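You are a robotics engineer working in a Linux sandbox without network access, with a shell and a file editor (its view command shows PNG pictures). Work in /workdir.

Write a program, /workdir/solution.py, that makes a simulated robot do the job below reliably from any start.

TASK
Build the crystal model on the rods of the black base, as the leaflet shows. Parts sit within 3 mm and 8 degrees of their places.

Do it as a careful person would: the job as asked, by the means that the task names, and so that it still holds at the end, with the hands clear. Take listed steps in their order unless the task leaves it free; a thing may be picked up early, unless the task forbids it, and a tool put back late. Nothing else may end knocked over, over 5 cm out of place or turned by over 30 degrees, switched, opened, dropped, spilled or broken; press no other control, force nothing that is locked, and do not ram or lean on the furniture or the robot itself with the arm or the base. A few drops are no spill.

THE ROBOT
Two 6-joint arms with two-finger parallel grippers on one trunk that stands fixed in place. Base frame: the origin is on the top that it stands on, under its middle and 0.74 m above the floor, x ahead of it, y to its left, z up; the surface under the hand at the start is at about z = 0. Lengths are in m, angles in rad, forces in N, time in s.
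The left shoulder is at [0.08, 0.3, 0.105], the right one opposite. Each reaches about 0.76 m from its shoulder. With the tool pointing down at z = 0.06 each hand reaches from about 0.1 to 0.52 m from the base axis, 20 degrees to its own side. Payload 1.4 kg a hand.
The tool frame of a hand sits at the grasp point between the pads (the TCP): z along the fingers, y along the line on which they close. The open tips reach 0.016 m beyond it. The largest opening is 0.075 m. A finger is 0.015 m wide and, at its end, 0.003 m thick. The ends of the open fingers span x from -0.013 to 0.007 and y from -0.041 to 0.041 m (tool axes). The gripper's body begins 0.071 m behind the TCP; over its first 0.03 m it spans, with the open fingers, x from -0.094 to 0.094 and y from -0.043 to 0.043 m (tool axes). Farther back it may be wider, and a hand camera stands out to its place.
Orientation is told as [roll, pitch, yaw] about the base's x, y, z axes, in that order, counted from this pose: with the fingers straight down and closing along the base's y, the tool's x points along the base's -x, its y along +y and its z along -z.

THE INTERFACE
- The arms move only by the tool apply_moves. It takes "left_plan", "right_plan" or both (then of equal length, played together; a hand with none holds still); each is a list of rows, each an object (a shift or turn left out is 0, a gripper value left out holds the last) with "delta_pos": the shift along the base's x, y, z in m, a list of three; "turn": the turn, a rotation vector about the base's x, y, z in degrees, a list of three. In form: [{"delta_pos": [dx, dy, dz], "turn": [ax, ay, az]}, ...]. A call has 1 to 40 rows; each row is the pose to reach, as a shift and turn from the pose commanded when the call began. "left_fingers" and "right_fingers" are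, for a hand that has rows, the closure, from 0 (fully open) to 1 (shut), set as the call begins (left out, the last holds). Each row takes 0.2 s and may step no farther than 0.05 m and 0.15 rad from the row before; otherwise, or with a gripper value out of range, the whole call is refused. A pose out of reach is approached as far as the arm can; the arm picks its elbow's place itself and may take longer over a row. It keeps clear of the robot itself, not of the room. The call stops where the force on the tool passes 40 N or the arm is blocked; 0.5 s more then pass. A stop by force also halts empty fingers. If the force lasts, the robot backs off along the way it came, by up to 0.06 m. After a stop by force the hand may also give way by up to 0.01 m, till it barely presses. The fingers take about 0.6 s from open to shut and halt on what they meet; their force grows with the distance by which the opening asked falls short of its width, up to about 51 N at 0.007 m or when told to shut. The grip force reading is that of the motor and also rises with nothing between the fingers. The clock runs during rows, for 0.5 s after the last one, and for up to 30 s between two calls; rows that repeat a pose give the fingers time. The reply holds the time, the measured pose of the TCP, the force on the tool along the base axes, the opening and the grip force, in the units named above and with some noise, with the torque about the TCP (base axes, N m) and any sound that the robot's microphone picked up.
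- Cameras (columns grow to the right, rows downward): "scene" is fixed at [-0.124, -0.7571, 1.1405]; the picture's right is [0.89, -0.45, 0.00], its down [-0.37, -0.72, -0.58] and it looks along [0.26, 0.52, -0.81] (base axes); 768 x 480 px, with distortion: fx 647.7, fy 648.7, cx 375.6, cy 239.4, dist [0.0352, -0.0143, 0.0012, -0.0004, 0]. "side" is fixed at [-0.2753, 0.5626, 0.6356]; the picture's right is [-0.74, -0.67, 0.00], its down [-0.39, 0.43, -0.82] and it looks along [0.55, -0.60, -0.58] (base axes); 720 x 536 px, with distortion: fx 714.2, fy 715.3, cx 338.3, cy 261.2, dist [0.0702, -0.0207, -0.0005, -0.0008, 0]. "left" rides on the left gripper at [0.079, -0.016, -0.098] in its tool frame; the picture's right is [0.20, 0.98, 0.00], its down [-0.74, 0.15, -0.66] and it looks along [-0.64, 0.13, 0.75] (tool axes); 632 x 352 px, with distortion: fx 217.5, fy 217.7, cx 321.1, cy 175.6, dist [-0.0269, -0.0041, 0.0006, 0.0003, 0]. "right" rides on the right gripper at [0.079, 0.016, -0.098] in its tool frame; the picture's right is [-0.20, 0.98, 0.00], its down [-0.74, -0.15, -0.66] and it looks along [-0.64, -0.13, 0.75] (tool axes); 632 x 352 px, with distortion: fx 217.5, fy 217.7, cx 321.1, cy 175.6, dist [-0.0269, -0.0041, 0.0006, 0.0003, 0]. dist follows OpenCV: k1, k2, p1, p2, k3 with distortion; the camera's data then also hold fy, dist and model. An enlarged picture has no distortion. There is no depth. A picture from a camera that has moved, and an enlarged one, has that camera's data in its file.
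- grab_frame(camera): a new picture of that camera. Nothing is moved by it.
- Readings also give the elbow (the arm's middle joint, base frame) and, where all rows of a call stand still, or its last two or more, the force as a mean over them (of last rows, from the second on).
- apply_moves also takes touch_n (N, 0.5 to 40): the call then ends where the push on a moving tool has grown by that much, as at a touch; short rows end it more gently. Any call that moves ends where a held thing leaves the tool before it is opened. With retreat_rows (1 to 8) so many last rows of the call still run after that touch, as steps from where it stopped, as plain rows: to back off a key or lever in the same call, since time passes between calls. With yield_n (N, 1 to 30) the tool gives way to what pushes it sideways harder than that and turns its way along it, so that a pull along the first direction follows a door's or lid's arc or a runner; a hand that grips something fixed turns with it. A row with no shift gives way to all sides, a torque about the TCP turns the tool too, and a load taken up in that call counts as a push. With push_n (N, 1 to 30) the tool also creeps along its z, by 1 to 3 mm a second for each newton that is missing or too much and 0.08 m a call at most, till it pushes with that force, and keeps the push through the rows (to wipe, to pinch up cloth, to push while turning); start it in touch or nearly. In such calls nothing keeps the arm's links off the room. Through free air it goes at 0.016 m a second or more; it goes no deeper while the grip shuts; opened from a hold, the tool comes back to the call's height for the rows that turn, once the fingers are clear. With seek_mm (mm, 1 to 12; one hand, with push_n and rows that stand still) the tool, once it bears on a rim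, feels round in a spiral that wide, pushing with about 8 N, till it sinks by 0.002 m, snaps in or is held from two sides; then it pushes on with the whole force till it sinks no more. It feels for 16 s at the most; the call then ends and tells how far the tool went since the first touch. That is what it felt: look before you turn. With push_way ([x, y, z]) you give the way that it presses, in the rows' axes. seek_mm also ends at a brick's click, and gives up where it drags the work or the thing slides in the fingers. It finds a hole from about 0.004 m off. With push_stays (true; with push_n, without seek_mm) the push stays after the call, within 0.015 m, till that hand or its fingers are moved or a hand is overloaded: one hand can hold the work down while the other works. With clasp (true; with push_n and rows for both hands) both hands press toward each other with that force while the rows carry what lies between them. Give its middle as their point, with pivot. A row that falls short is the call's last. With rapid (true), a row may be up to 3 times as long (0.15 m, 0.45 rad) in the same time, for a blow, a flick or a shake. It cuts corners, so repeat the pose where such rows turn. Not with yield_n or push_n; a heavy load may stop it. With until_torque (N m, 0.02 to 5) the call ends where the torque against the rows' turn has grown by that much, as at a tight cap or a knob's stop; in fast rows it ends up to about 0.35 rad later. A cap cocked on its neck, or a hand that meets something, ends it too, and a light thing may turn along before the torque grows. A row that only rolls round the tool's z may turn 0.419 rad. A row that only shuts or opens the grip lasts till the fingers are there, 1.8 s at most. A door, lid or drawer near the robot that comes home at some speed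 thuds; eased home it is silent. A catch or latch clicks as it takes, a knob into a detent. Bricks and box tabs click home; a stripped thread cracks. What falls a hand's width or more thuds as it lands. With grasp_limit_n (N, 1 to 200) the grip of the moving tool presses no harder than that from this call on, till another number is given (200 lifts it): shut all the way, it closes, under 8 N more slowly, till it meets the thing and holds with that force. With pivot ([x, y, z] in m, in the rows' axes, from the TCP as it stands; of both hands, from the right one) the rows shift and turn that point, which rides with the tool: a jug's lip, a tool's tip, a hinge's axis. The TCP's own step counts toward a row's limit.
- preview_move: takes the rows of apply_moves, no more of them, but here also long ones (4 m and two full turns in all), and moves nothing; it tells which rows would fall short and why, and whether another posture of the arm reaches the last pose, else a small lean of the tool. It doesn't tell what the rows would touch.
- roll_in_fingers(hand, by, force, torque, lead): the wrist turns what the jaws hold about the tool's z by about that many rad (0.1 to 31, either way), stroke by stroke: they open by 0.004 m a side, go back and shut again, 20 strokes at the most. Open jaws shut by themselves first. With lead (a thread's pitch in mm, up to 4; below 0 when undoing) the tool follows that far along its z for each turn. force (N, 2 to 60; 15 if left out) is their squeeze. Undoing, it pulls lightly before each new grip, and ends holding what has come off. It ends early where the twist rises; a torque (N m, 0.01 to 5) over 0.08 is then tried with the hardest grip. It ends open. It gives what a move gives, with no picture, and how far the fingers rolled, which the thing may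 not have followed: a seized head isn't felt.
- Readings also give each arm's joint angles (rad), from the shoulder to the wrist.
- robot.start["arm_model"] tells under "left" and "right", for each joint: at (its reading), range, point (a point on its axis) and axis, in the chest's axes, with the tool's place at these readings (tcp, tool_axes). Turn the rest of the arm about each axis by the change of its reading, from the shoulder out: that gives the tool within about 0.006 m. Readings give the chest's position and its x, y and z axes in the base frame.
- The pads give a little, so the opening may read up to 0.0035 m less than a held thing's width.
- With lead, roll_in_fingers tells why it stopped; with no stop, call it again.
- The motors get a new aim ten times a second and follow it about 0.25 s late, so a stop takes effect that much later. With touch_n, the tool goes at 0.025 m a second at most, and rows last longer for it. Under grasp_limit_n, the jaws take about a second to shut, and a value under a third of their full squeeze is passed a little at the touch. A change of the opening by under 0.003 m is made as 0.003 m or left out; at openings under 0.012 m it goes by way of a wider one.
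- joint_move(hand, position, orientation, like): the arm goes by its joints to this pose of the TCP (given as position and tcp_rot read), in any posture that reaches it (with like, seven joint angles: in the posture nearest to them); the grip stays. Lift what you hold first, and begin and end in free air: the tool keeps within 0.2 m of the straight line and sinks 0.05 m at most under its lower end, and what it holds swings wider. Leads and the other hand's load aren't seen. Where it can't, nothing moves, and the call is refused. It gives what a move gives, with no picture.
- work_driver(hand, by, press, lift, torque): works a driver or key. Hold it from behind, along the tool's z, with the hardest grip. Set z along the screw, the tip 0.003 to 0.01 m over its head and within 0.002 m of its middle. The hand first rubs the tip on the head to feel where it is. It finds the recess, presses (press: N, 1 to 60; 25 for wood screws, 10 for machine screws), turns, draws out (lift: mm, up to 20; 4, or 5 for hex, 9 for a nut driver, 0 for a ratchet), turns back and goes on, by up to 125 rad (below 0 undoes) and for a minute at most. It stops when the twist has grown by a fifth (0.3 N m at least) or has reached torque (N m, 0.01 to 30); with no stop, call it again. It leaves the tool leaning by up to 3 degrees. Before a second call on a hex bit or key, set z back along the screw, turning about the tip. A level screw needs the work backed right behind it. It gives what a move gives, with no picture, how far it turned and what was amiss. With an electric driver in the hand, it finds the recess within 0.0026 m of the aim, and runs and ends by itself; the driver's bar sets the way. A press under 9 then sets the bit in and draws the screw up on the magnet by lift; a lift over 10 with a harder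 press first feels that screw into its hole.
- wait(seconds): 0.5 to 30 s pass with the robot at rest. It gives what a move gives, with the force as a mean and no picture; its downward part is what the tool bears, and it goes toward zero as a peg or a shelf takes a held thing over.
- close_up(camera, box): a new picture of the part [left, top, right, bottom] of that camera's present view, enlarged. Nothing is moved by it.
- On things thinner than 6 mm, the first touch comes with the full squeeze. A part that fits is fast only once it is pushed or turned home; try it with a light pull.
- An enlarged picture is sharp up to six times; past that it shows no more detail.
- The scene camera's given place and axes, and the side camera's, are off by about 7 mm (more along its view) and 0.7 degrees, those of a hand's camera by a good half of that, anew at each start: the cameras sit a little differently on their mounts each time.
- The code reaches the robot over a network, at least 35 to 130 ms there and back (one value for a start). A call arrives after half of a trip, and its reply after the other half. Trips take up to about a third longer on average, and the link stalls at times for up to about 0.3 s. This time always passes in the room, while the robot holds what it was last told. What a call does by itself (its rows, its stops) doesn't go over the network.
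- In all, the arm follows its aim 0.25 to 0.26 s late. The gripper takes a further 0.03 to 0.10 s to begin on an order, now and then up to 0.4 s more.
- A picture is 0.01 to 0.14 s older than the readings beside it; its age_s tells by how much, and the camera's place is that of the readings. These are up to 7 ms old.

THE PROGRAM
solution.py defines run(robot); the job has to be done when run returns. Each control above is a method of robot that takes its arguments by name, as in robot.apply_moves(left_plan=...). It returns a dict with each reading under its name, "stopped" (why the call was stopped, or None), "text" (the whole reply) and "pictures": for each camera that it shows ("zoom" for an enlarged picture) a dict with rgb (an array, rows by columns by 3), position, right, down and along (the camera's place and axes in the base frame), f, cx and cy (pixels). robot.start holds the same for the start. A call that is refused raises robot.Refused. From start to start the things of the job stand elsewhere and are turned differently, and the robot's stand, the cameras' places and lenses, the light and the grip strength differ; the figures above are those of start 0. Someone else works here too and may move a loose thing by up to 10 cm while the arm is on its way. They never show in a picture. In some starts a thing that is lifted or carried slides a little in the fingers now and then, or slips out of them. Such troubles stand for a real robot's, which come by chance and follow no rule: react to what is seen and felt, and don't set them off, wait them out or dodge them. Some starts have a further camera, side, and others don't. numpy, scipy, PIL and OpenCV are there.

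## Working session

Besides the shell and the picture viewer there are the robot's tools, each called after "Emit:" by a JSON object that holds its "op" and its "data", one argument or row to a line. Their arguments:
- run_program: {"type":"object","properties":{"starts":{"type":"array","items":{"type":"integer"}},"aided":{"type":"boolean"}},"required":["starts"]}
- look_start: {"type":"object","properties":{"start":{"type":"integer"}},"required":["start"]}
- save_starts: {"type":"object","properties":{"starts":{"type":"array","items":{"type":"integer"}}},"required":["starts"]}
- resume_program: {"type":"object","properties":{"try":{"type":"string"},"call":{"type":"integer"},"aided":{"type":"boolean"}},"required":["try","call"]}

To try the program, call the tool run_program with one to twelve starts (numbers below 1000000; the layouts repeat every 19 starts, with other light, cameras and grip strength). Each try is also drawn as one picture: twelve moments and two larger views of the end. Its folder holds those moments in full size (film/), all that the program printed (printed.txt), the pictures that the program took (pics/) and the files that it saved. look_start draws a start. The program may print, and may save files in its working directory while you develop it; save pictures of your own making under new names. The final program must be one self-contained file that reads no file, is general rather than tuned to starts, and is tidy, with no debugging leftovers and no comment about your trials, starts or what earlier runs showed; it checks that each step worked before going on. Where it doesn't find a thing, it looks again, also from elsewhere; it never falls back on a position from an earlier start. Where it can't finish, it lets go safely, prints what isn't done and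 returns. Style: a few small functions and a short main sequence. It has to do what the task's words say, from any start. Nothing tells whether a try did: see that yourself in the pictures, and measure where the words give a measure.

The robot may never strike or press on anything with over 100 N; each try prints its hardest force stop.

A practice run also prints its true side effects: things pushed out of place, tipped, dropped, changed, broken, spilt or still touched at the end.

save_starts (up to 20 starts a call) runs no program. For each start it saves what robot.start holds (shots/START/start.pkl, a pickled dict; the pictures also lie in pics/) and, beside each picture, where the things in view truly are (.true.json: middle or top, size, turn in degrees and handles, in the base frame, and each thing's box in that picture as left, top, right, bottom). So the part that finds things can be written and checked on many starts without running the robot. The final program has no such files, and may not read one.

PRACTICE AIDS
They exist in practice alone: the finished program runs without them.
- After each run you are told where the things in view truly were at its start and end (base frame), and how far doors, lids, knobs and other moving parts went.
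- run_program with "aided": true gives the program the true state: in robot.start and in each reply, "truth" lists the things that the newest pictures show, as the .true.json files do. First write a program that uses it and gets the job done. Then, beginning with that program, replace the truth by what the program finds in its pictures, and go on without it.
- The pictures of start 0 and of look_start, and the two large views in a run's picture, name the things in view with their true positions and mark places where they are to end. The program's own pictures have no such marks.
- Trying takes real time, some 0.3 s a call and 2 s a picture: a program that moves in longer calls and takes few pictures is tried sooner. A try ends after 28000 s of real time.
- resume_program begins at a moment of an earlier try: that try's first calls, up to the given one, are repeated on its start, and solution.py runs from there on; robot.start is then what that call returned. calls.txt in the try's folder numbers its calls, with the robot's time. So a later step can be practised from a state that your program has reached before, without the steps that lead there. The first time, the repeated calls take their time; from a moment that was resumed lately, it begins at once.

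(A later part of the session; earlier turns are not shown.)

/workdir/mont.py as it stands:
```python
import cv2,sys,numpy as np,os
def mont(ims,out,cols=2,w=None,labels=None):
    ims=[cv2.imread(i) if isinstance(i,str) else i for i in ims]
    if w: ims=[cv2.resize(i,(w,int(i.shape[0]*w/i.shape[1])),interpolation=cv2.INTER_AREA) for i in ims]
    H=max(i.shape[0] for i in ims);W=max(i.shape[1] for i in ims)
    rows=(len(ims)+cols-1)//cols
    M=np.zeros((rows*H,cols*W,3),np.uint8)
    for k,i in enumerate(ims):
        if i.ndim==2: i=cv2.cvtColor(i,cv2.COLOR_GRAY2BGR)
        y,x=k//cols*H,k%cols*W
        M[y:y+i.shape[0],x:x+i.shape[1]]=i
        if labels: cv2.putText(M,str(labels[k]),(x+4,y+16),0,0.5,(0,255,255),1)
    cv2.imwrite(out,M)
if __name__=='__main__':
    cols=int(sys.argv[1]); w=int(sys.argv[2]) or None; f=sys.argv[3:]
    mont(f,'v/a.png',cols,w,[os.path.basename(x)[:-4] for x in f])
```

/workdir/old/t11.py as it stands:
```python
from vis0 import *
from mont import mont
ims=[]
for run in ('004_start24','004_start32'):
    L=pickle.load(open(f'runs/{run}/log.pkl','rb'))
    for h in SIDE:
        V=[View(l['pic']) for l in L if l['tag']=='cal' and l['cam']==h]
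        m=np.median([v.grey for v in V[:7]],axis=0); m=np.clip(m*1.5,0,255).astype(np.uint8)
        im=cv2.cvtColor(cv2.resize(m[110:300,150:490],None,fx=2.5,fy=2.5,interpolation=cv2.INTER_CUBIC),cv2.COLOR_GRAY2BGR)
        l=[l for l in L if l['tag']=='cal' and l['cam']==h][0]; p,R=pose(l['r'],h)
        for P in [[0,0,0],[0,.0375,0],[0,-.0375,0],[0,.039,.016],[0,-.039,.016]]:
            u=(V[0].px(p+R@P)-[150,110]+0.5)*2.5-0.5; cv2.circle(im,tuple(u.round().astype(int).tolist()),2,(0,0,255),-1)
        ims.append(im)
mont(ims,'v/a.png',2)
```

```bash
cd /workdir && cat src/f_parts.py src/g_find.py src/h_plan.py
```

```text
# ---------------------------------------------------------------- seeing the parts

class Kind:
    """A sort of part: a ball or a tube with a bore along its axis. Its tint passes `least` only on it."""

    def __init__(self, name, count, radius, length, tint, least):
        self.name, self.count, self.radius, self.half = name, count, radius, length / 2
        self.tint, self.least = tint, least
        self.ball = length < 3 * radius
        self.grip = 0 if self.ball else self.half - 0.014
        self.gap, self.narrow_gap = 2 * radius + 0.018, 2 * radius + 0.008


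GREEN = Kind("green ball", 8, 0.0177, 0.033, lambda r, g, b: 2.5 * (g - np.maximum(r, b)) / (g + 25), 0.55)
PURPLE = Kind("purple ball", 1, 0.0163, 0.030, lambda r, g, b: 2 * ((r + 2 * b) / 3 - g) / (b + 25), 0.25)
ORANGE = Kind("orange spacer", 1, 0.0064, 0.047, lambda r, g, b: 3.3 * (2 * r - g - b) / (2 * r + 40), 1.35)
WHITE = Kind("white spacer", 4, 0.0065, 0.057, lambda r, g, b: 3.3 * np.log((b + 20) / np.sqrt(r + 20)), None)
KINDS = ORANGE, PURPLE, GREEN, WHITE
BORE, MOUTH, COUNTERSINK = 0.0033, 0.0047, 0.0011


class Part:
    def __init__(self, kind, centre, axis=UP):
        self.kind, self.centre, self.axis = kind, centre, axis
        self.rod, self.failures = None, 0

    def spine(self, count=9):
        return self.centre + np.linspace(-1, 1, count)[:, None] * self.axis * self.kind.half * (not self.kind.ball)

    def posts(self):
        top = self.kind.radius * (1 if self.kind.ball else norm(self.axis[:2]))
        return [(point + top * UP, self.kind.radius) for point in self.spine(1 if self.kind.ball else 9)]

    def box(self, slack):
        return boxed(self.spine(2), 0.8 * (self.kind.radius + slack))

    @property
    def mouth(self):
        """The lower end of the bore."""
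        return self.centre - self.kind.half * self.axis


def search(score, starts, spread, rounds, count=500):
    """Maximise score(trials, scale) by breeding from the best trials at a shrinking scale."""
    for k in range(rounds):
        scale, size = 0.65 ** k, count if k else 4 * count
        a, b, c = starts[RNG.integers(len(starts), size=(3, size))]
        trials = np.vstack([starts, a + 0.4 * (b - c) * (k > 2) + RNG.normal(size=a.shape) * spread * scale])
        scores = score(trials, scale)
        starts = trials[np.argsort(-scores)[:25]]
    return starts[0], scores.max()


def layer(view, kind, width):
    """The picture as it is compared across outlines: a kind's tint, or else colours on a log scale."""
    image = blur(view.rgb, max(0.5, 0.7 * width))
    return kind.tint(*np.moveaxis(image, -1, 0)) if kind else np.log(image + 20)


def outline(kind, centre, axis, eye):
    """Points on the outlines of parts as the eye sees them, and the outward normals there."""
    centre, axis = centre[:, None], axis[:, None]
    sight, angle = unit(centre - eye), np.linspace(0.1, 2 * np.pi + 0.1, 48 if kind.ball else 16, endpoint=False)[:, None]
    side = unit(np.cross(axis + 1e-4, sight))
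    along = np.cross(sight, side)
    if kind.ball:
        normals, near = np.cos(angle) * side + np.sin(angle) * along, kind.radius / norm(centre - eye)[..., None]
        rim = kind.radius * (normals * np.sqrt(1 - near ** 2) - sight * near)
        height = (rim * axis).sum(-1, keepdims=True)
        return centre + rim - axis * (height - np.clip(height, -kind.half, kind.half)), normals
    facing = (axis * sight).sum(-1, keepdims=True)
    depth = np.cross(axis, side) * np.sign(facing)
    ends = centre + np.sign(np.sin(angle)) * kind.half * axis + kind.radius * (np.cos(angle) * side + np.sin(angle) * depth)
    hand, place = grid([-1, 1], np.linspace(-0.95, 0.95, 14)).reshape(-1, 2).T[..., None]
    flanks = centre + place * kind.half * axis + hand * kind.radius * side
    normals = unit(np.cos(angle) * abs(facing) * side + np.sin(angle) * along)
    return np.hstack([ends, flanks]), np.hstack([normals, hand * side])


def contrast(view, image, inner, outer):
    """0 to 1 for pairs of points: how much the colours differ, or how much higher one value is inside."""
    step = np.nan_to_num(view.at(image, inner) - view.at(image, outer))
    step = 4 * norm(step) if image.ndim == 3 else np.maximum(3 * step, 0)
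    return step / (step + 1)


def hole_evidence(view, colours, kind, centre, axis, width):
    """0 to 1: how clearly the near end of the bore shows as a dark disc, partly hidden by its countersink."""
    eye = unit(view.p - centre - np.sign((axis * (view.p - centre)).sum(-1, keepdims=True)) * kind.half * axis)
    facing = (axis * eye).sum(-1, keepdims=True)
    end = (centre + np.sign(facing) * (kind.half - COUNTERSINK) * axis)[:, None]
    side, angle = unit(np.cross(axis, [0.6, 0.7, 0.1]))[:, None], np.arange(16)[:, None] * np.pi / 8
    ring, width = np.cos(angle) * side + np.sin(angle) * np.cross(axis[:, None], side), np.clip(width, 0.0005, 0.0015)
    radius = np.minimum(BORE, MOUTH - COUNTERSINK * ring @ (eye / np.maximum(abs(facing), 0.2))[..., None])
    dark = contrast(view, -colours.max(-1), end + (radius - width) * ring, end + (radius + width) * ring)
    return dark.mean(-1) * np.clip(abs(facing[:, 0]) / 0.25, 0, 1)


def evidence(view, kind, centre, axis, width):
    """How well parts at these poses explain the view, at a coarseness of width."""
    pixels = width * view.scale(centre[0])
    points, normals = outline(kind, centre, axis, view.p)
    colours, outer = layer(view, None, pixels), points + width * normals
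    edges = contrast(view, colours, points - width * normals, outer).mean(-1)
    tints = contrast(view, layer(view, kind, pixels), points - (width + 0.001 * kind.ball) * normals, outer).mean(-1)
    if kind.ball:
        return 0.5 * edges + 0.5 * tints
    return 0.45 * edges + 0.35 * tints + 0.2 * hole_evidence(view, colours, kind, centre, axis, width)


def fit_part(view, kind, starts, reach, swing, penalty):
    """The part that fits best near the starts, which are rows of centre and axis, and its score."""
    def score(poses, scale):
        width = np.clip(0.5 * reach * scale, max(0.0003, 0.8 / view.scale(poses[0, :3])), 0.003)
        centre, axis = poses[:, :3], unit(poses[:, 3:])
        return evidence(view, kind, centre, axis, width) - penalty(centre, axis)

    pose, value = search(score, starts, np.repeat([reach, swing], 3) * 0.6, 12)
    return Part(kind, pose[:3], unit(pose[3:]) * (1 if pose[5] >= 0 else -1)), value


def fit_bore(view, part, swing):
    """Direction of a ball's bore, and how clearly it shows."""
    colours = layer(view, None, 0.0004 * view.scale(part.centre))
    best, value = search(lambda axes, scale: hole_evidence(view, colours, part.kind, part.centre, unit(axes), 0.003 * scale),
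                         part.axis[None], swing, 10)
    return unit(best) * (1 if best[2] >= 0 else -1), value


def fit_end(view, end, axis, radius, length, swing, domed=False):
    """Where the end of a tube or a domed rod shows, which way it runs from there, and how clearly."""
    sight = unit(end - view.p)
    side = unit(np.cross(axis, sight))
    angle, steps = np.linspace(0.3, np.pi - 0.3, 9)[:, None], np.linspace(0.002, length, 12)[:, None]
    outward = np.cos(angle) * side + np.sin(angle) * np.cross(side, sight)
    arc = outward if domed else np.cos(angle) * side + np.sin(angle) * np.cross(side, axis) * np.sign(axis @ sight)

    def score(trials, scale):
        width = max(0.019 * np.sqrt(radius) * scale, 0.0003, 0.8 / view.scale(end))
        colours = layer(view, None, width * view.scale(end))
        ends = (end + trials[:, :1] * side + trials[:, 1:2] * axis)[:, None]
        line = ends + steps * unit(axis + trials[:, 2:] * side)[:, None]
        borders = (line + radius * side, side), (line - radius * side, -side), (ends + radius * arc, outward)
        edges = [contrast(view, colours, points - width * out, points + width * out).mean(-1) for points, out in borders]
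        inside = line + np.linspace(-1, 1, 5)[:, None, None, None] * (radius - width - 0.0003) * side
        uneven = contrast(view, colours, inside[:, :, 3:], inside[:, :, :-3]).mean((0, 2))
        return np.cbrt(np.prod(edges, 0)) - (uneven + norm(trials * [20, 14, 0.5])) * (0.5 if domed else 1)

    (aside, along, tilt), value = search(score, np.zeros((1, 3)), [0.004, 0.004, swing], 11)
    return end + aside * side + along * axis, unit(axis + tilt * side), value


def resting_poses(kind, point, eye):
    """Ways for a part to stand or lie on the table or a board so that it is seen at the point."""
    poses = []
    for floor in 0, BOARD_TOP:
        def level(z):
            return point + (eye - point) * (z - point[2]) / (eye[2] - point[2])
        poses += [np.r_[level(floor + kind.half), UP]] * 6
        for yaw in np.arange(0, np.pi, 0.26) if not kind.ball else ():
            poses.append(np.r_[level(floor + kind.radius), np.cos(yaw), np.sin(yaw), 0])
    return np.array(poses)


def rest_height(kind, axis):
    """Height of a part's centre over what it rests on."""
    return abs(axis[:, 2]) * kind.half + norm(axis[:, :2]) * kind.radius if not kind.ball else np.full(len(axis), kind.half)


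def unrest(kind):
    """Penalty for poses in which a part would not rest on the table or a board."""
    def penalty(centre, axis):
        off_floor = abs(centre[:, 2] - rest_height(kind, axis) - BOARD_TOP / 2) - BOARD_TOP / 2
        return 15 * np.maximum(off_floor - 0.002, 0) + 0.4 * abs(axis[:, 2]) * norm(axis[:, :2])
    return penalty


def see_loose(view, kind, point):
    """The part that rests near a point, or None, and whether it was seen beyond doubt, bore and all."""
    part, score = fit_part(view, kind, resting_poses(kind, point, view.p), 0.015, 0.15 * (not kind.ball), unrest(kind))
    clarity = 1
    if kind.ball:
        part.axis, clarity = fit_bore(view, part, 1)
    event('loose', view=view, part=part, score=score, clarity=clarity, point=point)
    return part if score > 0.36 else None, score > 0.5 and clarity > 0.33


# ---------------------------------------------------------------- finding the parts

def consensus(scene, views, images, height):
    """Table points at a height, and the mean of the images there, weighted by how well each view sees them."""
    points = grid(np.arange(0.05, 0.68, 0.002), np.arange(-0.62, 0.62, 0.002), [height])[:, :, 0]
    total, weights = 0, 0.1
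    for view, image in zip(views, images):
        values = view.at(view.past_hand(image), points)
        weight = sharpness(view.p, points) * np.isfinite(values)
        total, weights = total + np.nan_to_num(values) * weight, weights + weight
    return points, total / weights * scene.open_table(points)


def peaks(points, values, apart, count):
    """The highest places of a map, no two closer than apart."""
    values, found = values.copy(), []
    for _ in range(count):
        best = np.unravel_index(values.argmax(), values.shape)
        found.append((values[best], points[best]))
        values[norm(points - points[best]) < apart] = -np.inf
    return found


def find_boards(scene, views):
    """x, y and yaw of the wooden boards."""
    wood = [np.clip(6 * (v.rgb[..., 0] - v.rgb[..., 1]) / (v.rgb[..., 0] + 20) - 0.3, 0, 0.6) / 0.6 for v in views]
    points, share = consensus(scene, views, wood, BOARD_TOP)
    offsets, boards = grid(*[np.arange(-75, 76) * 0.002] * 2), []
    yaws = np.radians(np.arange(-90, 90, 2))
    masks = [(abs(turned(offsets, 0, 0, yaw)) < BOARD_HALF).all(-1) for yaw in yaws]
    scores = np.array([cv2.filter2D(np.float32(share), -1, mask / mask.sum(), borderType=cv2.BORDER_CONSTANT) for mask in masks])
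    poses = np.dstack([points[..., :2], yaws[scores.argmax(0)] / 1000])
    return [pose * [1, 1, 1000] for score, pose in peaks(poses, scores.max(0), 0.2, 2) if score > 0.5]


def likeness(view, kind):
    """0 to 1 for each pixel: a small patch of the kind's colour or, for white, a dark hole in a light ring."""
    if kind is WHITE:
        light, away = view.rgb.min(2), norm(grid(*[np.arange(-8, 9)] * 2))
        rings = np.max([cv2.erode(light, np.uint8(abs(away - radius) < 0.5)) for radius in (3, 4, 5, 6, 7.5)], axis=0)
        return cv2.dilate(np.clip(4 * (rings - light) / np.percentile(light, 80) - 0.6, 0, 1), np.ones((7, 7)))
    tint = layer(view, kind, 0)
    patches = cv2.morphologyEx(tint, cv2.MORPH_TOPHAT, np.ones((55, 55) if kind.ball else (25, 25)))
    return np.clip(2 * np.minimum(tint - kind.least, patches - 0.1), 0, 1)


def candidates(scene, views, kind):
    """Places where parts of a kind seem to be, the likeliest first, each with its score."""
    images, found = [likeness(view, kind) for view in views], []
    tops = [2 * kind.half, 2 * kind.half + BOARD_TOP]
    for height in [0.022] if kind.ball else tops if kind is WHITE else [0.007, 0.028]:
        points, share = consensus(scene, views, images, height)
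        found += peaks(points - kind.half * UP * (kind is WHITE), blur(share, 200 * kind.radius), 0.028, kind.count + 4)
    return sorted(found, key=lambda f: -f[0])


def close_look(scene, point, slack, earlier=()):
    """An enlarged view of a place on the table, from another side than the earlier views."""
    arm = scene.arms[int(point[1] < 0)]
    scene.make_room(arm, point)
    q, sights = scene.viewpoints(arm, point, (0.17, 0.26))
    cost = 3 * abs(sights[:, 2] + 0.8) + 0.15 * norm(q - arm.q)
    for view in earlier:
        cost += 3 * np.maximum(abs(unit(sights[:, :2]) @ unit((point - view.p)[:2])) - 0.3, 0)
    scene.go(arm, *q[np.argsort(cost)[:8]])
    return arm.look(point + slack * np.vstack([np.eye(3), -np.eye(3)]))


def inspect(scene, kind, point, patience):
    """The part near a point, looked at from several sides if need be; None if there is none."""
    views = []
    while len(views) < patience:
        views.append(close_look(scene, point, 0.02 + kind.half, views))
        part, sure = see_loose(views[-1], kind, point)
        if sure:
            return part
        if part:
            point, patience = part.centre, 4
    return None


def take_stock(scene, views):
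    """Add the parts that are still missing to the scene, as far as the views lead to them."""
    for kind in KINDS:
        tried = []
        for score, point in candidates(scene, views, kind) if scene.missing(kind) else ():
            known = np.vstack([part.spine() for part in scene.parts] + tried + [UP])
            if scene.missing(kind) and score > 0.15 and norm(known[:, :2] - point[:2]).min() > 0.02:
                tried.append(point)
                part = inspect(scene, kind, point, 1 + (score > 0.5))
                say('inspect', kind.name, round(score, 2), point, part and (part.centre, part.axis))
                if part and all(norm(part.centre - other.centre) > 0.012 for other in scene.parts):
                    scene.parts.append(part)


# ---------------------------------------------------------------- choosing grasps

GRIP = np.array([-0.002, 0, 0.007])
HEADINGS, LEANS = np.radians(np.arange(-180, 180, 10)), np.radians(np.arange(-45, 76, 5))
HOVER = 0.016


def sinkage(arm, opening, p, R, finger_heights, body_heights):
    """How far the open hand could sink from each pose."""
    pieces = hand_pieces(arm.side, opening)
    return np.minimum(headroom(np.vstack(pieces[:2]), p, R, finger_heights), headroom(np.vstack(pieces[2:]), p, R, body_heights))


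def strain(arm, p, R, lifts):
    """Cost of nearing the joints' limits at these heights over the poses; infinite out of reach."""
    leeway = np.min([arm.leeway(inverse(arm.side, p + np.multiply.outer(lift, UP), R)) for lift in lifts], axis=0)
    return np.where(leeway > 0.03, 10 * np.maximum(0.25 - leeway, 0) ** 2, np.inf)


def lean_for(axis):
    """The hand's lean that stands a bore upright, for the bore's direction in the tool frame."""
    return (np.arctan2(-axis[..., 0], -axis[..., 2]) + np.pi / 3) % np.pi - np.pi / 3


def upward(axis):
    """A bore's direction in the tool frame, pointing to the end that will be on top."""
    lean = lean_for(axis)
    return axis * np.sign(-axis[..., 0] * np.sin(lean) - axis[..., 2] * np.cos(lean))[..., None]


def grasps(arm, part, maps, any_heading=False):
    """Poses in which the hand can take a part: places, axes and costs."""
    kind, along = part.kind, np.arctan2(part.axis[1], part.axis[0])
    upright = part.axis[2] > 0.99
    headings = along + grid([0, np.pi], [-0.15, 0, 0.15] if kind.ball else [0]).sum(-1).ravel()
    heading, lean, shift = grid(HEADINGS if upright or any_heading and kind.ball else headings, LEANS[LEANS < 0.9],
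                                [0] if upright or kind.ball else [0, 0.005, 0.01, 0.02]).reshape(-1, 3).T
    R = hand_axes(heading, lean)
    bore = upward(part.axis @ R)
    p = part.centre + (R @ (bore * (kind.grip - shift)[:, None] - GRIP)[..., None])[..., 0]
    cost = strain(arm, p, R, (0, 0.035)) + 2 * abs(bore[:, 1]) + 20 * shift + RNG.uniform(0, 0.05, len(p))
    p, R, cost = [values[np.isfinite(cost)] for values in (p, R, cost)]
    if len(p):
        lift = np.maximum(0.001 - sinkage(arm, kind.gap, p, R, *maps[:2]), 0)
        p = p + lift[:, None] * UP
        cramped = sinkage(arm, kind.gap, p, R, maps[1], maps[1]) < 0
        fits = (lift < 0.0055) & (arm.own_room(inverse(arm.side, p, R)) > 0)
        cost = np.where(fits, cost + 60 * lift + 0.4 * cramped, np.inf)
    return [values[np.isfinite(cost)] for values in (p, R, cost)]


def approaches(scene, arm, kind, rod, R, mouth):
    """For hand axes that hold a part upright, its lower mouth so far from the TCP: cost, and depth it can be led to."""
    tip, lean = scene.tip(rod), np.arctan2(R[:, 2, 0], R[:, 2, 2]) % (2 * np.pi) - np.pi
    sight = R @ (GRIP - arm.mount(arm.mount_error)[0])
    p, full = tip - mouth, tip[2] - scene.seat(rod)
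    cost, depth = strain(arm, p, R, (-0.03, 0, HOVER + 0.005)), np.zeros(len(R))
    near = np.isfinite(cost) & (lean > -0.01)
    if near.any():
        depth[near] = sinkage(arm, kind.narrow_gap, p[near], R[near], scene.relief(skip_rod=rod)[0], scene.relief()[1]) - 0.002
    depth = np.minimum(depth, full)
    crosswise = unit(sight[:, :2]) @ unit(tip[:2] - [0.06, -0.3 * arm.side])
    cost += 10 * (full - depth) + 1.5 * crosswise ** 2 + 0.8 * (lean - 0.4) ** 2 + 0.3 * scene.in_line(rod, sight)
    return np.where(depth > 0.018, cost, np.inf), depth


def lean_costs(scene, arm, kind, rod):
    """The cost of threading at each of LEANS, with the best heading for it."""
    R = hand_axes(*grid(HEADINGS + scene.base[5], LEANS).reshape(-1, 2).T)
    cost, _ = approaches(scene, arm, kind, rod, R, R @ GRIP - (kind.half + kind.grip) * UP)
    return np.minimum(cost.reshape(len(HEADINGS), -1).min(0), 99)


def best_grasp(part, maps, tables):
    """Cost, arm and hand pose of the best way to take a part straight to the rod; tables are lean_costs by arm."""
    options = [(np.inf, None, None, None)]
    for arm, table in tables.items():
        p, R, cost = grasps(arm, part, maps)
        cost = cost + np.interp(lean_for(part.axis @ R), LEANS, table, 99, 99)
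        options += [(cost[k] + 0.5 * part.failures, arm, p[k], R[k]) for k in np.argsort(cost)[:1] if cost[k] < 5]
    return min(options, key=lambda option: option[0])


def best_place(scene, arm, part, holds, maps, tables, count=3000):
    """Cost, and the hand's poses before and after, to move a part to where it can be taken well."""
    kind, ring = part.kind, 0.03 * about(UP, np.arange(12) * np.pi / 6)[:, 0]
    spots = TABLE[scene.open_table(TABLE) & (abs(TABLE[:, 1]) < 0.48) & (TABLE[:, 0] > 0.19)] * [1, 1, 0]
    spots = spots[height_over(spots[:, None] + np.vstack([ring, [0, 0, 0]]), maps[1]).min(1) == 0]
    k = RNG.integers(len(holds[0]), size=count)
    p, R, cost = [values[k] for values in holds]
    lean = lean_for(part.axis @ R)
    if kind.ball:
        lean = np.clip(lean, *RNG.uniform([-0.6, 0], [0, 0.8], (count, 2)).T)
    else:
        lean += RNG.integers(-1, 2, count) * np.pi / 2
    S = hand_axes(RNG.choice(HEADINGS, count), lean)
    axis, offset = [(S @ (v[..., None, :] @ R).swapaxes(1, 2))[..., 0] for v in (part.axis, p - part.centre)]
    centre = spots[RNG.integers(len(spots), size=count)] + np.outer(rest_height(kind, axis), UP)
    cost += strain(arm, centre + offset, S, (0, 0.035)) + 2 * kind.ball * np.arccos(np.minimum(abs(axis[:, 2]), 1))
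    k = np.flatnonzero(np.isfinite(cost))
    k = k[sinkage(arm, kind.gap, (centre + offset)[k], S[k], *maps[:2]) > -0.001]
    k = k[arm.own_room(inverse(arm.side, (centre + offset)[k], S[k])) > 0]
    options = [(np.inf, None, None)]
    for k in k[np.argsort(cost[k] + RNG.exponential(0.3, len(k)))[:25]]:
        after = best_grasp(Part(kind, centre[k], axis[k] * np.sign(axis[k, 2] + 1e-9)), maps, tables)[0]
        options.append((cost[k] + min(after, 8), (p[k], R[k]), (centre[k] + offset[k], S[k])))
    return min(options, key=lambda option: option[0])


def best_relay(scene, part, maps, tables):
    """Cost, arm and hand pose of the best way to take a part that has to be set down again first."""
    options = [(np.inf, None, None, None)]
    for arm in scene.arms:
        holds = grasps(arm, part, maps, any_heading=True)
        cost, grasp, _ = best_place(scene, arm, part, holds, maps, tables) if len(holds[0]) else (np.inf, None, None)
        options += [(cost + 0.5 * part.failures, arm, *grasp)] if grasp else []
    return min(options, key=lambda option: option[0])
```

```bash
cd /workdir && cat src/i_hand.py src/j_main.py src/z_dev.py x4.py
```

```text
# ---------------------------------------------------------------- taking and setting down

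SQUEEZE, LOOSE_GRIP = 25, 6


def carried(arm):
    """The held part, placed in the room."""
    p, R = arm.pose
    return Part(arm.held.kind, p + R @ arm.held.centre, R @ arm.held.axis)


def pick(scene, arm, part, p, R):
    """Take a part with the hand in this pose, corrected by a last look from just above it."""
    kind = part.kind
    part.failures += 1
    arm.jaws(kind.gap, rows=1)
    arm.follow(scene.go_over(arm, p + 0.036 * UP, R))
    seen, sure = see_loose(arm.look(part.box(0.014)), kind, part.centre)
    say('pick', kind.name, arm.name, 'at', part.centre, part.axis, 'seen', seen and (seen.centre - part.centre) * 1000, sure, 'lean', np.degrees(np.arccos(-R[2, 2])).round())
    scene.parts.remove(part)
    scene.lost.append(part.centre)
    if not seen or norm(seen.centre - part.centre) > 0.012 or sure and abs(seen.axis @ part.axis) < 0.97:
        raise Trouble(f"the {kind.name} is no longer as it was")
    shift = (seen.centre - part.centre) * [1, 1, 0.6]
    p, centre = p + shift, part.centre + shift
    arm.settle(p + 0.012 * UP, R, 0.002, 3)
    arm.settle(p, R, 0.001, 4)
    if norm(arm.pose[0] - p) > 0.005:
        raise Trouble(f"the fingers did not get round the {kind.name}")
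    arm.jaws(0, SQUEEZE, rows=5)
    say('gripped', arm.opening, (arm.pose[0] - p) * 1000)
    p, R = arm.pose
    arm.held = Part(kind, (centre - p) @ R * [1, 0, 1], upward(part.axis @ R))
    if abs(arm.opening - 2 * kind.radius + 0.0015) > 0.0045:
        let_go(scene, arm, kind.gap)
        raise Trouble(f"the fingers did not shut on the {kind.name}")
    scene.lost.pop()
    for lift in [0.035] if kind.ball else [0.005, 0.01, 0.016, 0.035]:
        arm.slide(p + lift * UP, R)
    scene.rise(arm)
    if arm.opening < EMPTY:
        raise Trouble(f"the {kind.name} slipped out")


def sink(arm, p, R, step, give):
    """Lower the hand to p in short steps, or until it has fallen short of them by give."""
    short = 0
    while arm.pose[0][2] > p[2] + 0.001 and short < give:
        height = arm.pose[0][2]
        arm.slide(np.r_[p[:2], height - step], R)
        short = max(0, short + arm.pose[0][2] - height + step)
        say('   sink', (arm.pose[0] - p) * 1000, 'short', round(short * 1000, 1), PX.last[arm.name + '_ft_force'])


def let_go(scene, arm, opening):
    """Open the fingers and lift the hand clear."""
    arm.held = None
    arm.jaws(opening, rows=3)
    p, R = arm.pose
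    arm.slide(p + 0.02 * UP, R)
    scene.rise(arm)


def set_down(scene, arm, p, R):
    """Put the held part on the table and see how it has come to rest."""
    arm.follow(scene.go_over(arm, p + 0.016 * UP, R))
    arm.settle(p + 0.012 * UP, R, 0.003)
    sink(arm, p - 0.003 * UP, R, 0.003, 0.013)
    part = carried(arm)
    scene.lost.append(part.centre)
    let_go(scene, arm, part.kind.gap)
    seen = inspect(scene, part.kind, part.centre, 2)
    say('set down', part.centre, part.axis, seen and (seen.centre, seen.axis))
    if seen:
        scene.lost.pop()
        scene.parts.append(seen)


# ---------------------------------------------------------------- threading

def fit_tip(view, guess):
    """Where the tip of an upright rod shows near the guess."""
    end, _, score = fit_end(view, guess - ROD_RADIUS * UP, -UP, ROD_RADIUS, 0.023, 0, domed=True)
    say('   rod', view.arm.name, (end + ROD_RADIUS * UP - guess) * 1000, round(score, 2))
    event('rod', view=view, guess=guess, end=end, score=score)
    if score < 0.27:
        raise Trouble("the rod is not where it was")
    return end + ROD_RADIUS * UP


def fit_held(view, part):
    """Lower mouth and axis of a held part as the view shows them; its distance is taken as known."""
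    kind, sight = part.kind, unit(part.centre - view.p)
    if kind.ball:
        seen, score = fit_part(view, kind, np.r_[part.centre, part.axis][None], 0.01, 0,
                               lambda centre, _: 8 * abs((centre - part.centre) @ sight))
        mouth, axis = seen.mouth - sight * (sight @ (seen.centre - part.centre)), part.axis
    else:
        mouth, axis, score = fit_end(view, part.mouth, part.axis, kind.radius, kind.half + kind.grip - 0.019, 0.1)
    say('   held', view.arm.name, (mouth - part.mouth) * 1000, np.degrees(norm(axis - part.axis)).round(1), round(score, 2))
    if score < (0.18 if kind.ball else 0):
        raise Trouble(f"the {kind.name} is not in sight")
    return mouth, axis


def gauge(scene, arm, rod):
    """Measure the held part against the rod with both hands' cameras; gives the tip's place for this arm."""
    part, rows, gaps, planes = carried(arm), [], [], []
    for eye in scene.other(arm), arm:
        view = eye.look(boxed([part.mouth + 0.022 * UP, scene.tip(rod) - 0.016 * UP], part.kind.radius + 0.004))
        tip, (mouth, axis) = fit_tip(view, scene.tip(rod)), fit_held(view, part)
        event('gauge', view=view, tip=scene.tip(rod), part=part, rod=tip, seen=Part(part.kind, mouth + part.kind.half * axis, axis), scores=(0, 0), eye=eye.name, arm=arm)
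        sight = unit(mouth - view.p)
        side = unit(np.cross(sight, UP))
        rows += [10 * side, np.cross(side, sight)]
        gaps += [row @ (mouth - tip) for row in rows[-2:]]
        planes.append(np.cross(axis, sight))
    (p, R), axis = arm.pose, unit(np.cross(*planes))
    arm.held.axis = axis @ R * np.sign(axis[2])
    arm.held.centre = (mouth - p) @ R + part.kind.half * arm.held.axis
    return mouth - np.linalg.lstsq(np.array(rows), np.array(gaps), rcond=None)[0]


def aligned(arm, R, mouth):
    """The hand pose near the axes R that has the held part upright with its lower mouth at this point."""
    axis = R @ arm.held.axis
    R = turn(unit(np.cross(axis, UP)) * np.arccos(min(axis[2], 1))) @ R
    return mouth + arm.held.kind.half * UP - R @ arm.held.centre, R


def best_approach(scene, arm, rod):
    """Hand axes for threading the held part, and the depth that it can be led to; None if there are none."""
    tip, lean = scene.tip(rod), lean_for(arm.held.axis)
    p, R = map(np.array, zip(*[aligned(arm, hand_axes(heading, lean), tip) for heading in HEADINGS + scene.base[5]]))
    cost, depth = approaches(scene, arm, arm.held.kind, rod, R, tip - p)
    k = (cost + arm.held.failures * RNG.random(len(cost))).argmin()
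    say('approach', arm.held.kind.name, rod, 'cost', cost[k].round(2), 'heading', np.degrees(HEADINGS[k]).round(), 'lean', np.degrees(lean).round(), 'depth', depth[k].round(3), 'of', (tip[2] - scene.seat(rod)).round(3))
    return (R[k], depth[k]) if np.isfinite(cost[k]) else None


def post_watcher(scene, arm, rod, way):
    """Bring the other hand's camera to where it sees the rod's tip from the side, clear of this arm's way."""
    watcher, target = scene.other(arm), scene.tip(rod) + 0.01 * UP
    q, sights = scene.viewpoints(watcher, target, (0.19, 0.33), rows=(50, 115), count=8000)
    alike = unit(sights[:, :2]) @ unit((target - arm.camera(way[0])[0])[:2])
    cost = 3 * (alike ** 2 + abs(sights[:, 2] + 0.35) + norm(watcher.camera(q)[0] - target)) + 2 * scene.in_line(rod, sights)
    cost += 0.1 * norm(q - watcher.q) + 9 * (scene.elbow_room(watcher, q, way) < 0)
    scene.go(watcher, *q[np.argsort(cost)[:10]])
    say('watcher', len(q), 'cost', np.sort(cost)[:2].round(2), 'elev', np.degrees(np.arcsin(-unit(target - watcher.camera(watcher.q)[0])[2])).round(), 'dist', norm(watcher.camera(watcher.q)[0] - target).round(3))


def line_up(scene, arm, rod, R):
    """Hold the part upright just over the rod until both cameras agree; gives the tip's place for this arm."""
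    tip = scene.tip(rod)
    for _ in range(6):
        arm.settle(*aligned(arm, R, tip + HOVER * UP), 0.0015, 4)
        before, axis = tip - carried(arm).mouth, arm.held.axis
        tip = gauge(scene, arm, rod)
        change = tip - carried(arm).mouth - before
        say('gauge', 'change', change * 1000, 'tilt', np.degrees(norm(arm.held.axis - axis)).round(1), 'held', arm.held.centre * 1000, np.degrees(lean_for(arm.held.axis)).round(1))
        if norm(change * [1, 1, 0.2]) < 0.0013 and norm(arm.held.axis - axis) < 0.04:
            return tip
        if norm(tip - scene.tip(rod)) > 0.02:
            break
    raise Trouble(f"the {arm.held.kind.name} could not be lined up with the rod")


def enter(scene, arm, rod, R):
    """Get the held part's bore over the rod's tip; gives the hand's height where the two meet."""
    for _ in range(2):
        p, R = aligned(arm, R, line_up(scene, arm, rod, R))
        sink(arm, p - 0.01 * UP, R, 0.003, 0.02)
        if arm.pose[0][2] < p[2] - 0.008:
            return p[2]
        say('MISSED', (arm.pose[0] - p) * 1000)
        event('miss', views=[a.look(carried(arm).box(0.02)) for a in (arm, scene.other(arm))])
        arm.slide(p + HOVER * UP, R)
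    raise Trouble(f"the {arm.held.kind.name} would not go on the rod")


def shows(view, part):
    """Whether the view shows an upright part in its place."""
    kind = part.kind
    if kind.ball:
        score = fit_part(view, kind, np.r_[part.centre, UP][None], 0.004, 0,
                         lambda centre, _: 15 * np.maximum(norm(centre - part.centre) - 0.003, 0))[1]
    else:
        score = fit_end(view, part.centre + kind.half * UP, -UP, kind.radius, 0.035, 0)[2]
    say('seated?', view.arm.name, round(score, 2))
    event('seat', view=view, part=part, score=score)
    return score > (0.5 if kind.ball else 0.24)


def seated(scene, arm, part):
    """Whether a part is seen in its place, by either hand or from further sides."""
    views = []
    while len(views) < 6:
        eyes = [arm, scene.other(arm)][len(views):]
        views.append(eyes[0].look(part.box(0.012)) if eyes else close_look(scene, part.centre, 0.04, views))
        if shows(views[-1], part):
            return True
    return False


def lower(arm, height):
    """Lead a part down its rod with a light grip, so that it can line up by itself."""
    with suppress(Trouble):
        for _ in range(3):
            p, R = arm.pose
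            if p[2] > height + 0.005:
                arm.slide(np.r_[p[:2], height], R, stride=0.007, grasp_limit_n=LOOSE_GRIP)
                say('   lower', ((arm.pose[0] - np.r_[p[:2], height]) * 1000), arm.opening, PX.last[arm.name + '_finger_force'], PX.last[arm.name + '_ft_force'])


def thread(scene, arm, rod, R, depth):
    """Lead the held part down over the rod and leave it there."""
    kind, tip = arm.held.kind, scene.tip(rod)
    p, R = aligned(arm, R, tip)
    way = scene.go_over(arm, p + (HOVER + 0.004) * UP, R)
    post_watcher(scene, arm, rod, [inverse(arm.side, p - z * UP, R) for z in (0, depth)])
    for eye in scene.arms if rod == 0 else ():
        fit_tip(eye.look(boxed(tip, 0.025)), tip)
    arm.follow(way)
    try:
        lower(arm, enter(scene, arm, rod, R) - depth)
    except Trouble:
        if arm.holds():
            raise
    part = Part(kind, np.r_[tip[:2], scene.seat(rod) + kind.half])
    part.rod = rod
    scene.parts.append(part)
    let_go(scene, arm, kind.narrow_gap)
    return part


def confirm(scene, arm, part):
    """Check that a threaded part is in its place; if it is not seen there, look whether it fell on the table."""
    if not seated(scene, arm, part):
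        scene.parts.remove(part)
        count = len(scene.loose(part.kind))
        take_stock(scene, survey(scene, TABLE))
        if len(scene.loose(part.kind)) > count:
            raise Trouble(f"the {part.kind.name} fell off")
        print(f"The {part.kind.name} went on rod {part.rod} but was not seen in its place.")
        scene.parts.append(part)
    event('done', part=part, scene=scene)


# ---------------------------------------------------------------- the job

def get_ready(scene):
    """Calibrate, and map the leaflet, the boards and the parts."""
    views = calibrate_on_base(scene)
    say('base', scene.base, *[(np.degrees(a.offsets).round(1), (a.mount_error*1000).round(1)) for a in scene.arms])
    scene.leaflet = find_leaflet(views, scene.base)
    event('cal', scene=scene, views=views)
    views += survey(scene, TABLE)
    scene.boards = find_boards(scene, views)
    event('survey', scene=scene, views=views)
    take_stock(scene, views)
    if any(scene.missing(kind) for kind in KINDS):
        take_stock(scene, survey(scene, TABLE))
    event('stock', scene=scene)
    return True


def restock(scene, kind):
    """Look for parts that have gone astray, and all over the table if none of this kind is at hand."""
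    if scene.lost:
        near = norm(TABLE[:, None, :2] - np.array(scene.lost)[:, :2]).min(1) < 0.13
        scene.lost = []
        take_stock(scene, survey(scene, TABLE[near]))
    if not scene.loose(kind):
        take_stock(scene, survey(scene, TABLE))
    if not scene.loose(kind):
        raise Trouble(f"no {kind.name} was found")


def fetch(scene, kind, tables):
    """Take the part of a kind that is handiest for the rod; gives the arm that holds it."""
    restock(scene, kind)
    maps = {part: scene.relief(skip_part=part) for part in scene.loose(kind)}
    for choose in best_grasp, partial(best_relay, scene):
        (_, arm, *grasp), part = min(((choose(part, maps[part], tables), part) for part in maps), key=lambda o: o[0][0])
        if arm:
            pick(scene, arm, part, *grasp)
            return arm
    raise Trouble(f"no {kind.name} can be taken")


def put_aside(scene, arm, tables):
    """Set the held part down where it can be taken again well."""
    hold = [np.array([value]) for value in (*arm.pose, 0.0)]
    _, _, place = best_place(scene, arm, carried(arm), hold, scene.relief(), tables)
    if not place:
        raise Trouble(f"there is no place for the {arm.held.kind.name}")
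    set_down(scene, arm, *place)


def advance(scene, kind, rod, level):
    """Thread a part, or else set it down for a better grasp; tells whether this level of the rod is filled."""
    if len(scene.stack(rod)) < level:
        tables = {arm: lean_costs(scene, arm, kind, rod) for arm in scene.arms}
        arm = next((arm for arm in scene.arms if arm.held), None) or fetch(scene, kind, tables)
        approach = best_approach(scene, arm, rod)
        if approach and arm.held.failures < 2:
            arm.held.failures += 1
            confirm(scene, arm, thread(scene, arm, rod, *approach))
        else:
            put_aside(scene, arm, tables)
    return len(scene.stack(rod)) == level


def withdraw(scene):
    """Set down what is still held and take both hands away."""
    for arm in scene.arms:
        if arm.held:
            put_aside(scene, arm, {})
    for arm in scene.arms:
        scene.park(arm)
    return True


def recover(scene):
    """After trouble: see what the hands still hold, lift them clear, and check the base if a part would not go on."""
    for arm in scene.arms:
        if not arm.holds() and arm.held:
            scene.lost.append(carried(arm).centre)
            arm.held = None
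        scene.rise(arm)
    for arm in scene.arms:
        if arm.held and arm.held.failures:
            relocate_base(scene, scene.other(arm))
        elif arm.held:
            scene.park(scene.other(arm))


def persist(robot, scene, step, tries):
    """Repeat a step until it tells of success, recovering from trouble in between."""
    for _ in range(tries):
        try:
            if step():
                return True
        except (Trouble, robot.Refused) as trouble:
            print("Trying again:", trouble)
            say('TROUBLE', trouble)
            with suppress(Trouble, robot.Refused):
                recover(scene)
    return False


def run(robot):
    scene = Scene(robot)
    ready = persist(robot, scene, partial(get_ready, scene), 4)
    corners = sorted(range(1, 5), key=lambda rod: -scene.tip(rod)[0])
    todo = [(ORANGE, 0, 1), (PURPLE, 0, 2)]
    todo += [(kind, rod, level) for level, kind in enumerate([GREEN, WHITE, GREEN], 1) for rod in corners]
    while ready and todo and persist(robot, scene, partial(advance, scene, *todo[0]), 12):
        todo.pop(0)
    persist(robot, scene, partial(withdraw, scene), 3)
    print("Not done: " + ", ".join(f"{kind.name} on rod {rod}" for kind, rod, _ in todo) if todo else "The model is built.")


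# ================================================================ development only
import pickle as _pk, time as _time, traceback as _tb
np.set_printoptions(precision=4, suppress=True, linewidth=220)
class Proxy:
    def __init__(s, robot): s.r = robot; s.start = robot.start; s.Refused = robot.Refused; s.n = 0; s.truth = robot.start.get('truth'); s.t = 0; s.last = robot.start; s.calls = []
    def __getattr__(s, name):
        def call(**k):
            s.n += 1
            r = getattr(s.r, name)(**k)
            if r.get('truth') and r.get('pictures'): s.truth = r['truth']
            if 'time_s' in r: s.t = r['time_s']
            if 'left_position' in r: s.last = r
            if r.get('stopped'): say('STOPPED', r['stopped'])
            if 'sound' in r.get('text', '').lower() or 'heard' in r.get('text', '').lower(): say('SOUND', [l for l in r['text'].split('\n') if 'sound' in l.lower() or 'heard' in l.lower()])
            for p in r.get('pictures', {}).values(): p['call'] = s.n; p['truth'] = r.get('truth')
            s.calls.append((s.n, name, k, {a: (b if a != 'pictures' else {c: {x: y for x, y in p.items() if x != 'rgb'} for c, p in b.items()}) for a, b in r.items()}))
            return r
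        return call
PX = None; EVENTS = []; _T0 = _time.time()
def say(*a):
    with open('out.txt', 'a') as f: print(f'[{PX.n} {PX.t:.0f}s cpu{_time.process_time():.0f} real{_time.time()-_T0:.0f}]', *a, file=f)
_vi = View.__init__
def _view_init(s, arm, picture):
    _vi(s, arm, picture); s.meta = {k: v for k, v in picture.items() if k != 'rgb'}
View.__init__ = _view_init
def _flat(o):
    if isinstance(o, View): return dict(VIEW=o.meta, arm=o.arm.name, opening=o.opening, p=o.p.copy(), R=o.R.copy())
    if isinstance(o, Arm): return dict(ARM=o.name, q=o.q, offsets=o.offsets, mount=o.mount_error, opening=o.opening)
    if isinstance(o, (list, tuple)): return [_flat(a) for a in o]
    if isinstance(o, dict): return {k: _flat(a) for k, a in o.items()}
    if isinstance(o, np.ndarray): return o.copy()
    if type(o).__name__ in ('Part', 'Scene'): return {'TYPE': type(o).__name__, **_flat(vars(o))}
    if type(o).__name__ == 'Kind': return o.name
    return o
def event(tag, **k): EVENTS.append(dict(tag=tag, call=PX.n, t=PX.t, **_flat(k)))
def dump(): _pk.dump(dict(events=EVENTS, calls=PX.calls, start={k: v for k, v in PX.start.items() if k != 'pictures'}), open('log.pkl', 'wb'))
def wrap(main):
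    def run(robot):
        global PX
        PX = Proxy(robot)
        try: main(PX)
        except Exception: say(_tb.format_exc()); print(_tb.format_exc()[-600:])
        finally: say('end'); dump()
    return run
run = wrap(run)
```

```bash
cd /workdir && ls && cat dv.py && cat t11.py && ls tries | tail -20
```

```text
build.sh
cal.pkl
cal2.pkl
chk.py
chk2.py
dv.py
e1.py
e2.py
e3.py
ed.py
g1.py
g2.py
g3.py
g4.py
g5.py
g6.py
lib0.py
mont.py
old
pic.py
pics
plot.py
runs
shots
solution.py
src
start0
t1.py
t10.py
t11.py
t12.py
t13.py
t14.py
t15.py
t16.py
t17.py
t18.py
t19.py
t2.py
t20.py
t3.py
t4.py
t5.py
t6.py
t7.py
t8.py
t9.py
v
vis0.py
x1.py
x2.py
x3.py
x4.py
import pickle,time,sys,glob,os
for f in sorted(glob.glob('/workdir/src/[a-y]_*.py')): exec(compile(open(f).read(),f,'exec'))
from mont import mont
np.set_printoptions(precision=4,suppress=True,linewidth=200)
class Fake: pass
def say(*a): pass
def event(*a,**k): pass
def img(v,k=1): 
    a=np.ascontiguousarray(v.rgb[...,::-1].clip(0,255).astype(np.uint8)); return a if k==1 else cv2.resize(a,None,fx=k,fy=k,interpolation=cv2.INTER_CUBIC)
def dots(im,v,P,col=(0,0,255),k=1,r=0):
    for u in v.pixels(np.reshape(P,(-1,3))):
        if np.abs(u).max()<5000: cv2.circle(im,tuple(int(round(a)) for a in (u+0.5)*k-0.5),r,col,-1)
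    return im
import json
class Log:
    def __init__(s,run):
        s.dir=run if os.path.isdir(run) else glob.glob(f'/workdir/runs/{run}*')[0]
        d=pickle.load(open(s.dir+'/log.pkl','rb')); s.events=d['events']; s.calls=d['calls']; s.start=d['start']
        s.n=int(s.dir.split('start')[1].strip('/')); rb=Fake(); rb.start=s.start; s.scene=Scene(rb); s.arm={a.name:a for a in s.scene.arms}
        s.files=dict(zip([c[0] for c in s.calls if c[3].get('pictures')],[f for f in sorted(glob.glob(s.dir+'/pics/*.png'),key=lambda f:int(os.path.basename(f).split('_')[0])) if not os.path.basename(f).startswith('000')]))
        s.truth0={}
        for f in glob.glob(f'/workdir/shots/{s.n%19}/pics/*.true.json'):
            for t in json.load(open(f))['things']: s.truth0[(t['name'],tuple(t['centre']))]=t
        s.truth0=list(s.truth0.values())
        for e in s.events:
            if 'scene' in e: s.use(e); break
    def use(s,e):
        c=e['scene']; s.scene.base=c['base']; s.scene.leaflet=c['leaflet']; s.scene.boards=c['boards']
        for a in c['arms']:
            A=s.arm[a['ARM']]; A.offsets=a['offsets']; A.mount_error=a['mount']; A.read=a['q']-a['offsets']; A.opening=a['opening']
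        s.scene.parts=[s.part(p) for p in c['parts']]
    def part(s,p):
        P=Part.__new__(Part); P.__dict__.update({k:v for k,v in p.items() if k!='TYPE'}); P.kind={k.name:k for k in KINDS}[p['kind']]; return P
    def view(s,d,logged=False):
        m=d['VIEW']; f=[s.files[m['call']]]
        a=s.arm[d['arm']]; a.opening=d['opening']; v=View(a,dict(m,rgb=cv2.imread(f[0])[...,::-1].copy())); v.meta=m; v.truth=m.get('truth')
        if logged: v.p,v.R=d['p'],d['R']
        return v
    def ev(s,tag): return [e for e in s.events if e['tag']==tag]
PICOFF=0
from dv import *
L=Log(sys.argv[1]); a,b=int(sys.argv[2]),int(sys.argv[3])
cmd={}
for n,s in ('left',1),('right',-1):
    R=Rotation.from_euler('xyz',L.start[n+'_tcp_rot']).as_matrix()@DOWN
    cmd[n]=(np.array(L.start[n+'_position']),R)
f=lambda v:' '.join('%5.0f'%x for x in v)
for k,name,kw,r in L.calls:
    if name!='apply_moves': continue
    for n,s in ('left',1),('right',-1):
        if n+'_plan' in kw:
            row=kw[n+'_plan'][-1]; p,R=cmd[n]; cmd[n]=(p+row['delta_pos'],turn(np.radians(row['turn']))@R); m=np.array(r[n+'_position']),Rotation.from_euler('xyz',r[n+'_tcp_rot']).as_matrix()@DOWN
            qc=inverse(s,*cmd[n]); q=inverse(s,*m)
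            if a<=k<=b: print(k,n[0],len(kw[n+'_plan']),'p',f(m[0]*1000),'| q',f(q*100),'| lag',f((q-qc)*100),'| dp',f((m[0]-cmd[n][0])*1000),'| F',f(r[n+'_ft_force']),'' if 'short' not in r['text'] and 'clear' not in r['text'] else [l for l in r['text'].split('\n') if 'short' in l or 'clear' in l][0][:200])
            if r['stopped']: cmd[n]=mls: cannot access 'tries': No such file or directory
```

```bash
cd /workdir && ls runs | tail -25; cat > t21.py <<'E'
from dv import *
import collections,re
rows=[]
for d in sorted(glob.glob('runs/*')):
    if not os.path.exists(d+'/log.pkl'): continue
    L=pickle.load(open(d+'/log.pkl','rb'))
    for k,name,kw,r in L['calls']:
        if name=='apply_moves' and 'out of reach' in r['text']:
            l=[l for l in r['text'].split('\n') if 'out of reach' in l][0]
            n='left' if 'left_plan' in kw else 'right'
            print(d[5:],k,n,np.array(r[n+'_position']),np.array(r[n+'_joint angles']).round(2),l[:260])
E
python3 t21.py | cut -c1-420 | tail -60
```

```text
009_start31
009_start33
009_start36
010_start22
010_start28
010_start30
010_start35
011_start22
011_start30
011_start38
011_start39
011_start42
011_start43
011_start45
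011_start52
012_start57
012_start58
012_start59
012_start60
012_start61
012_start62
012_start63
012_start64
012_start65
012_start66Traceback (most recent call last):
  File "/workdir/t21.py", line 7, in <module>
    for k,name,kw,r in L['calls']:
                       ~^^^^^^^^^
TypeError: list indices must be integers or slices, not str
```

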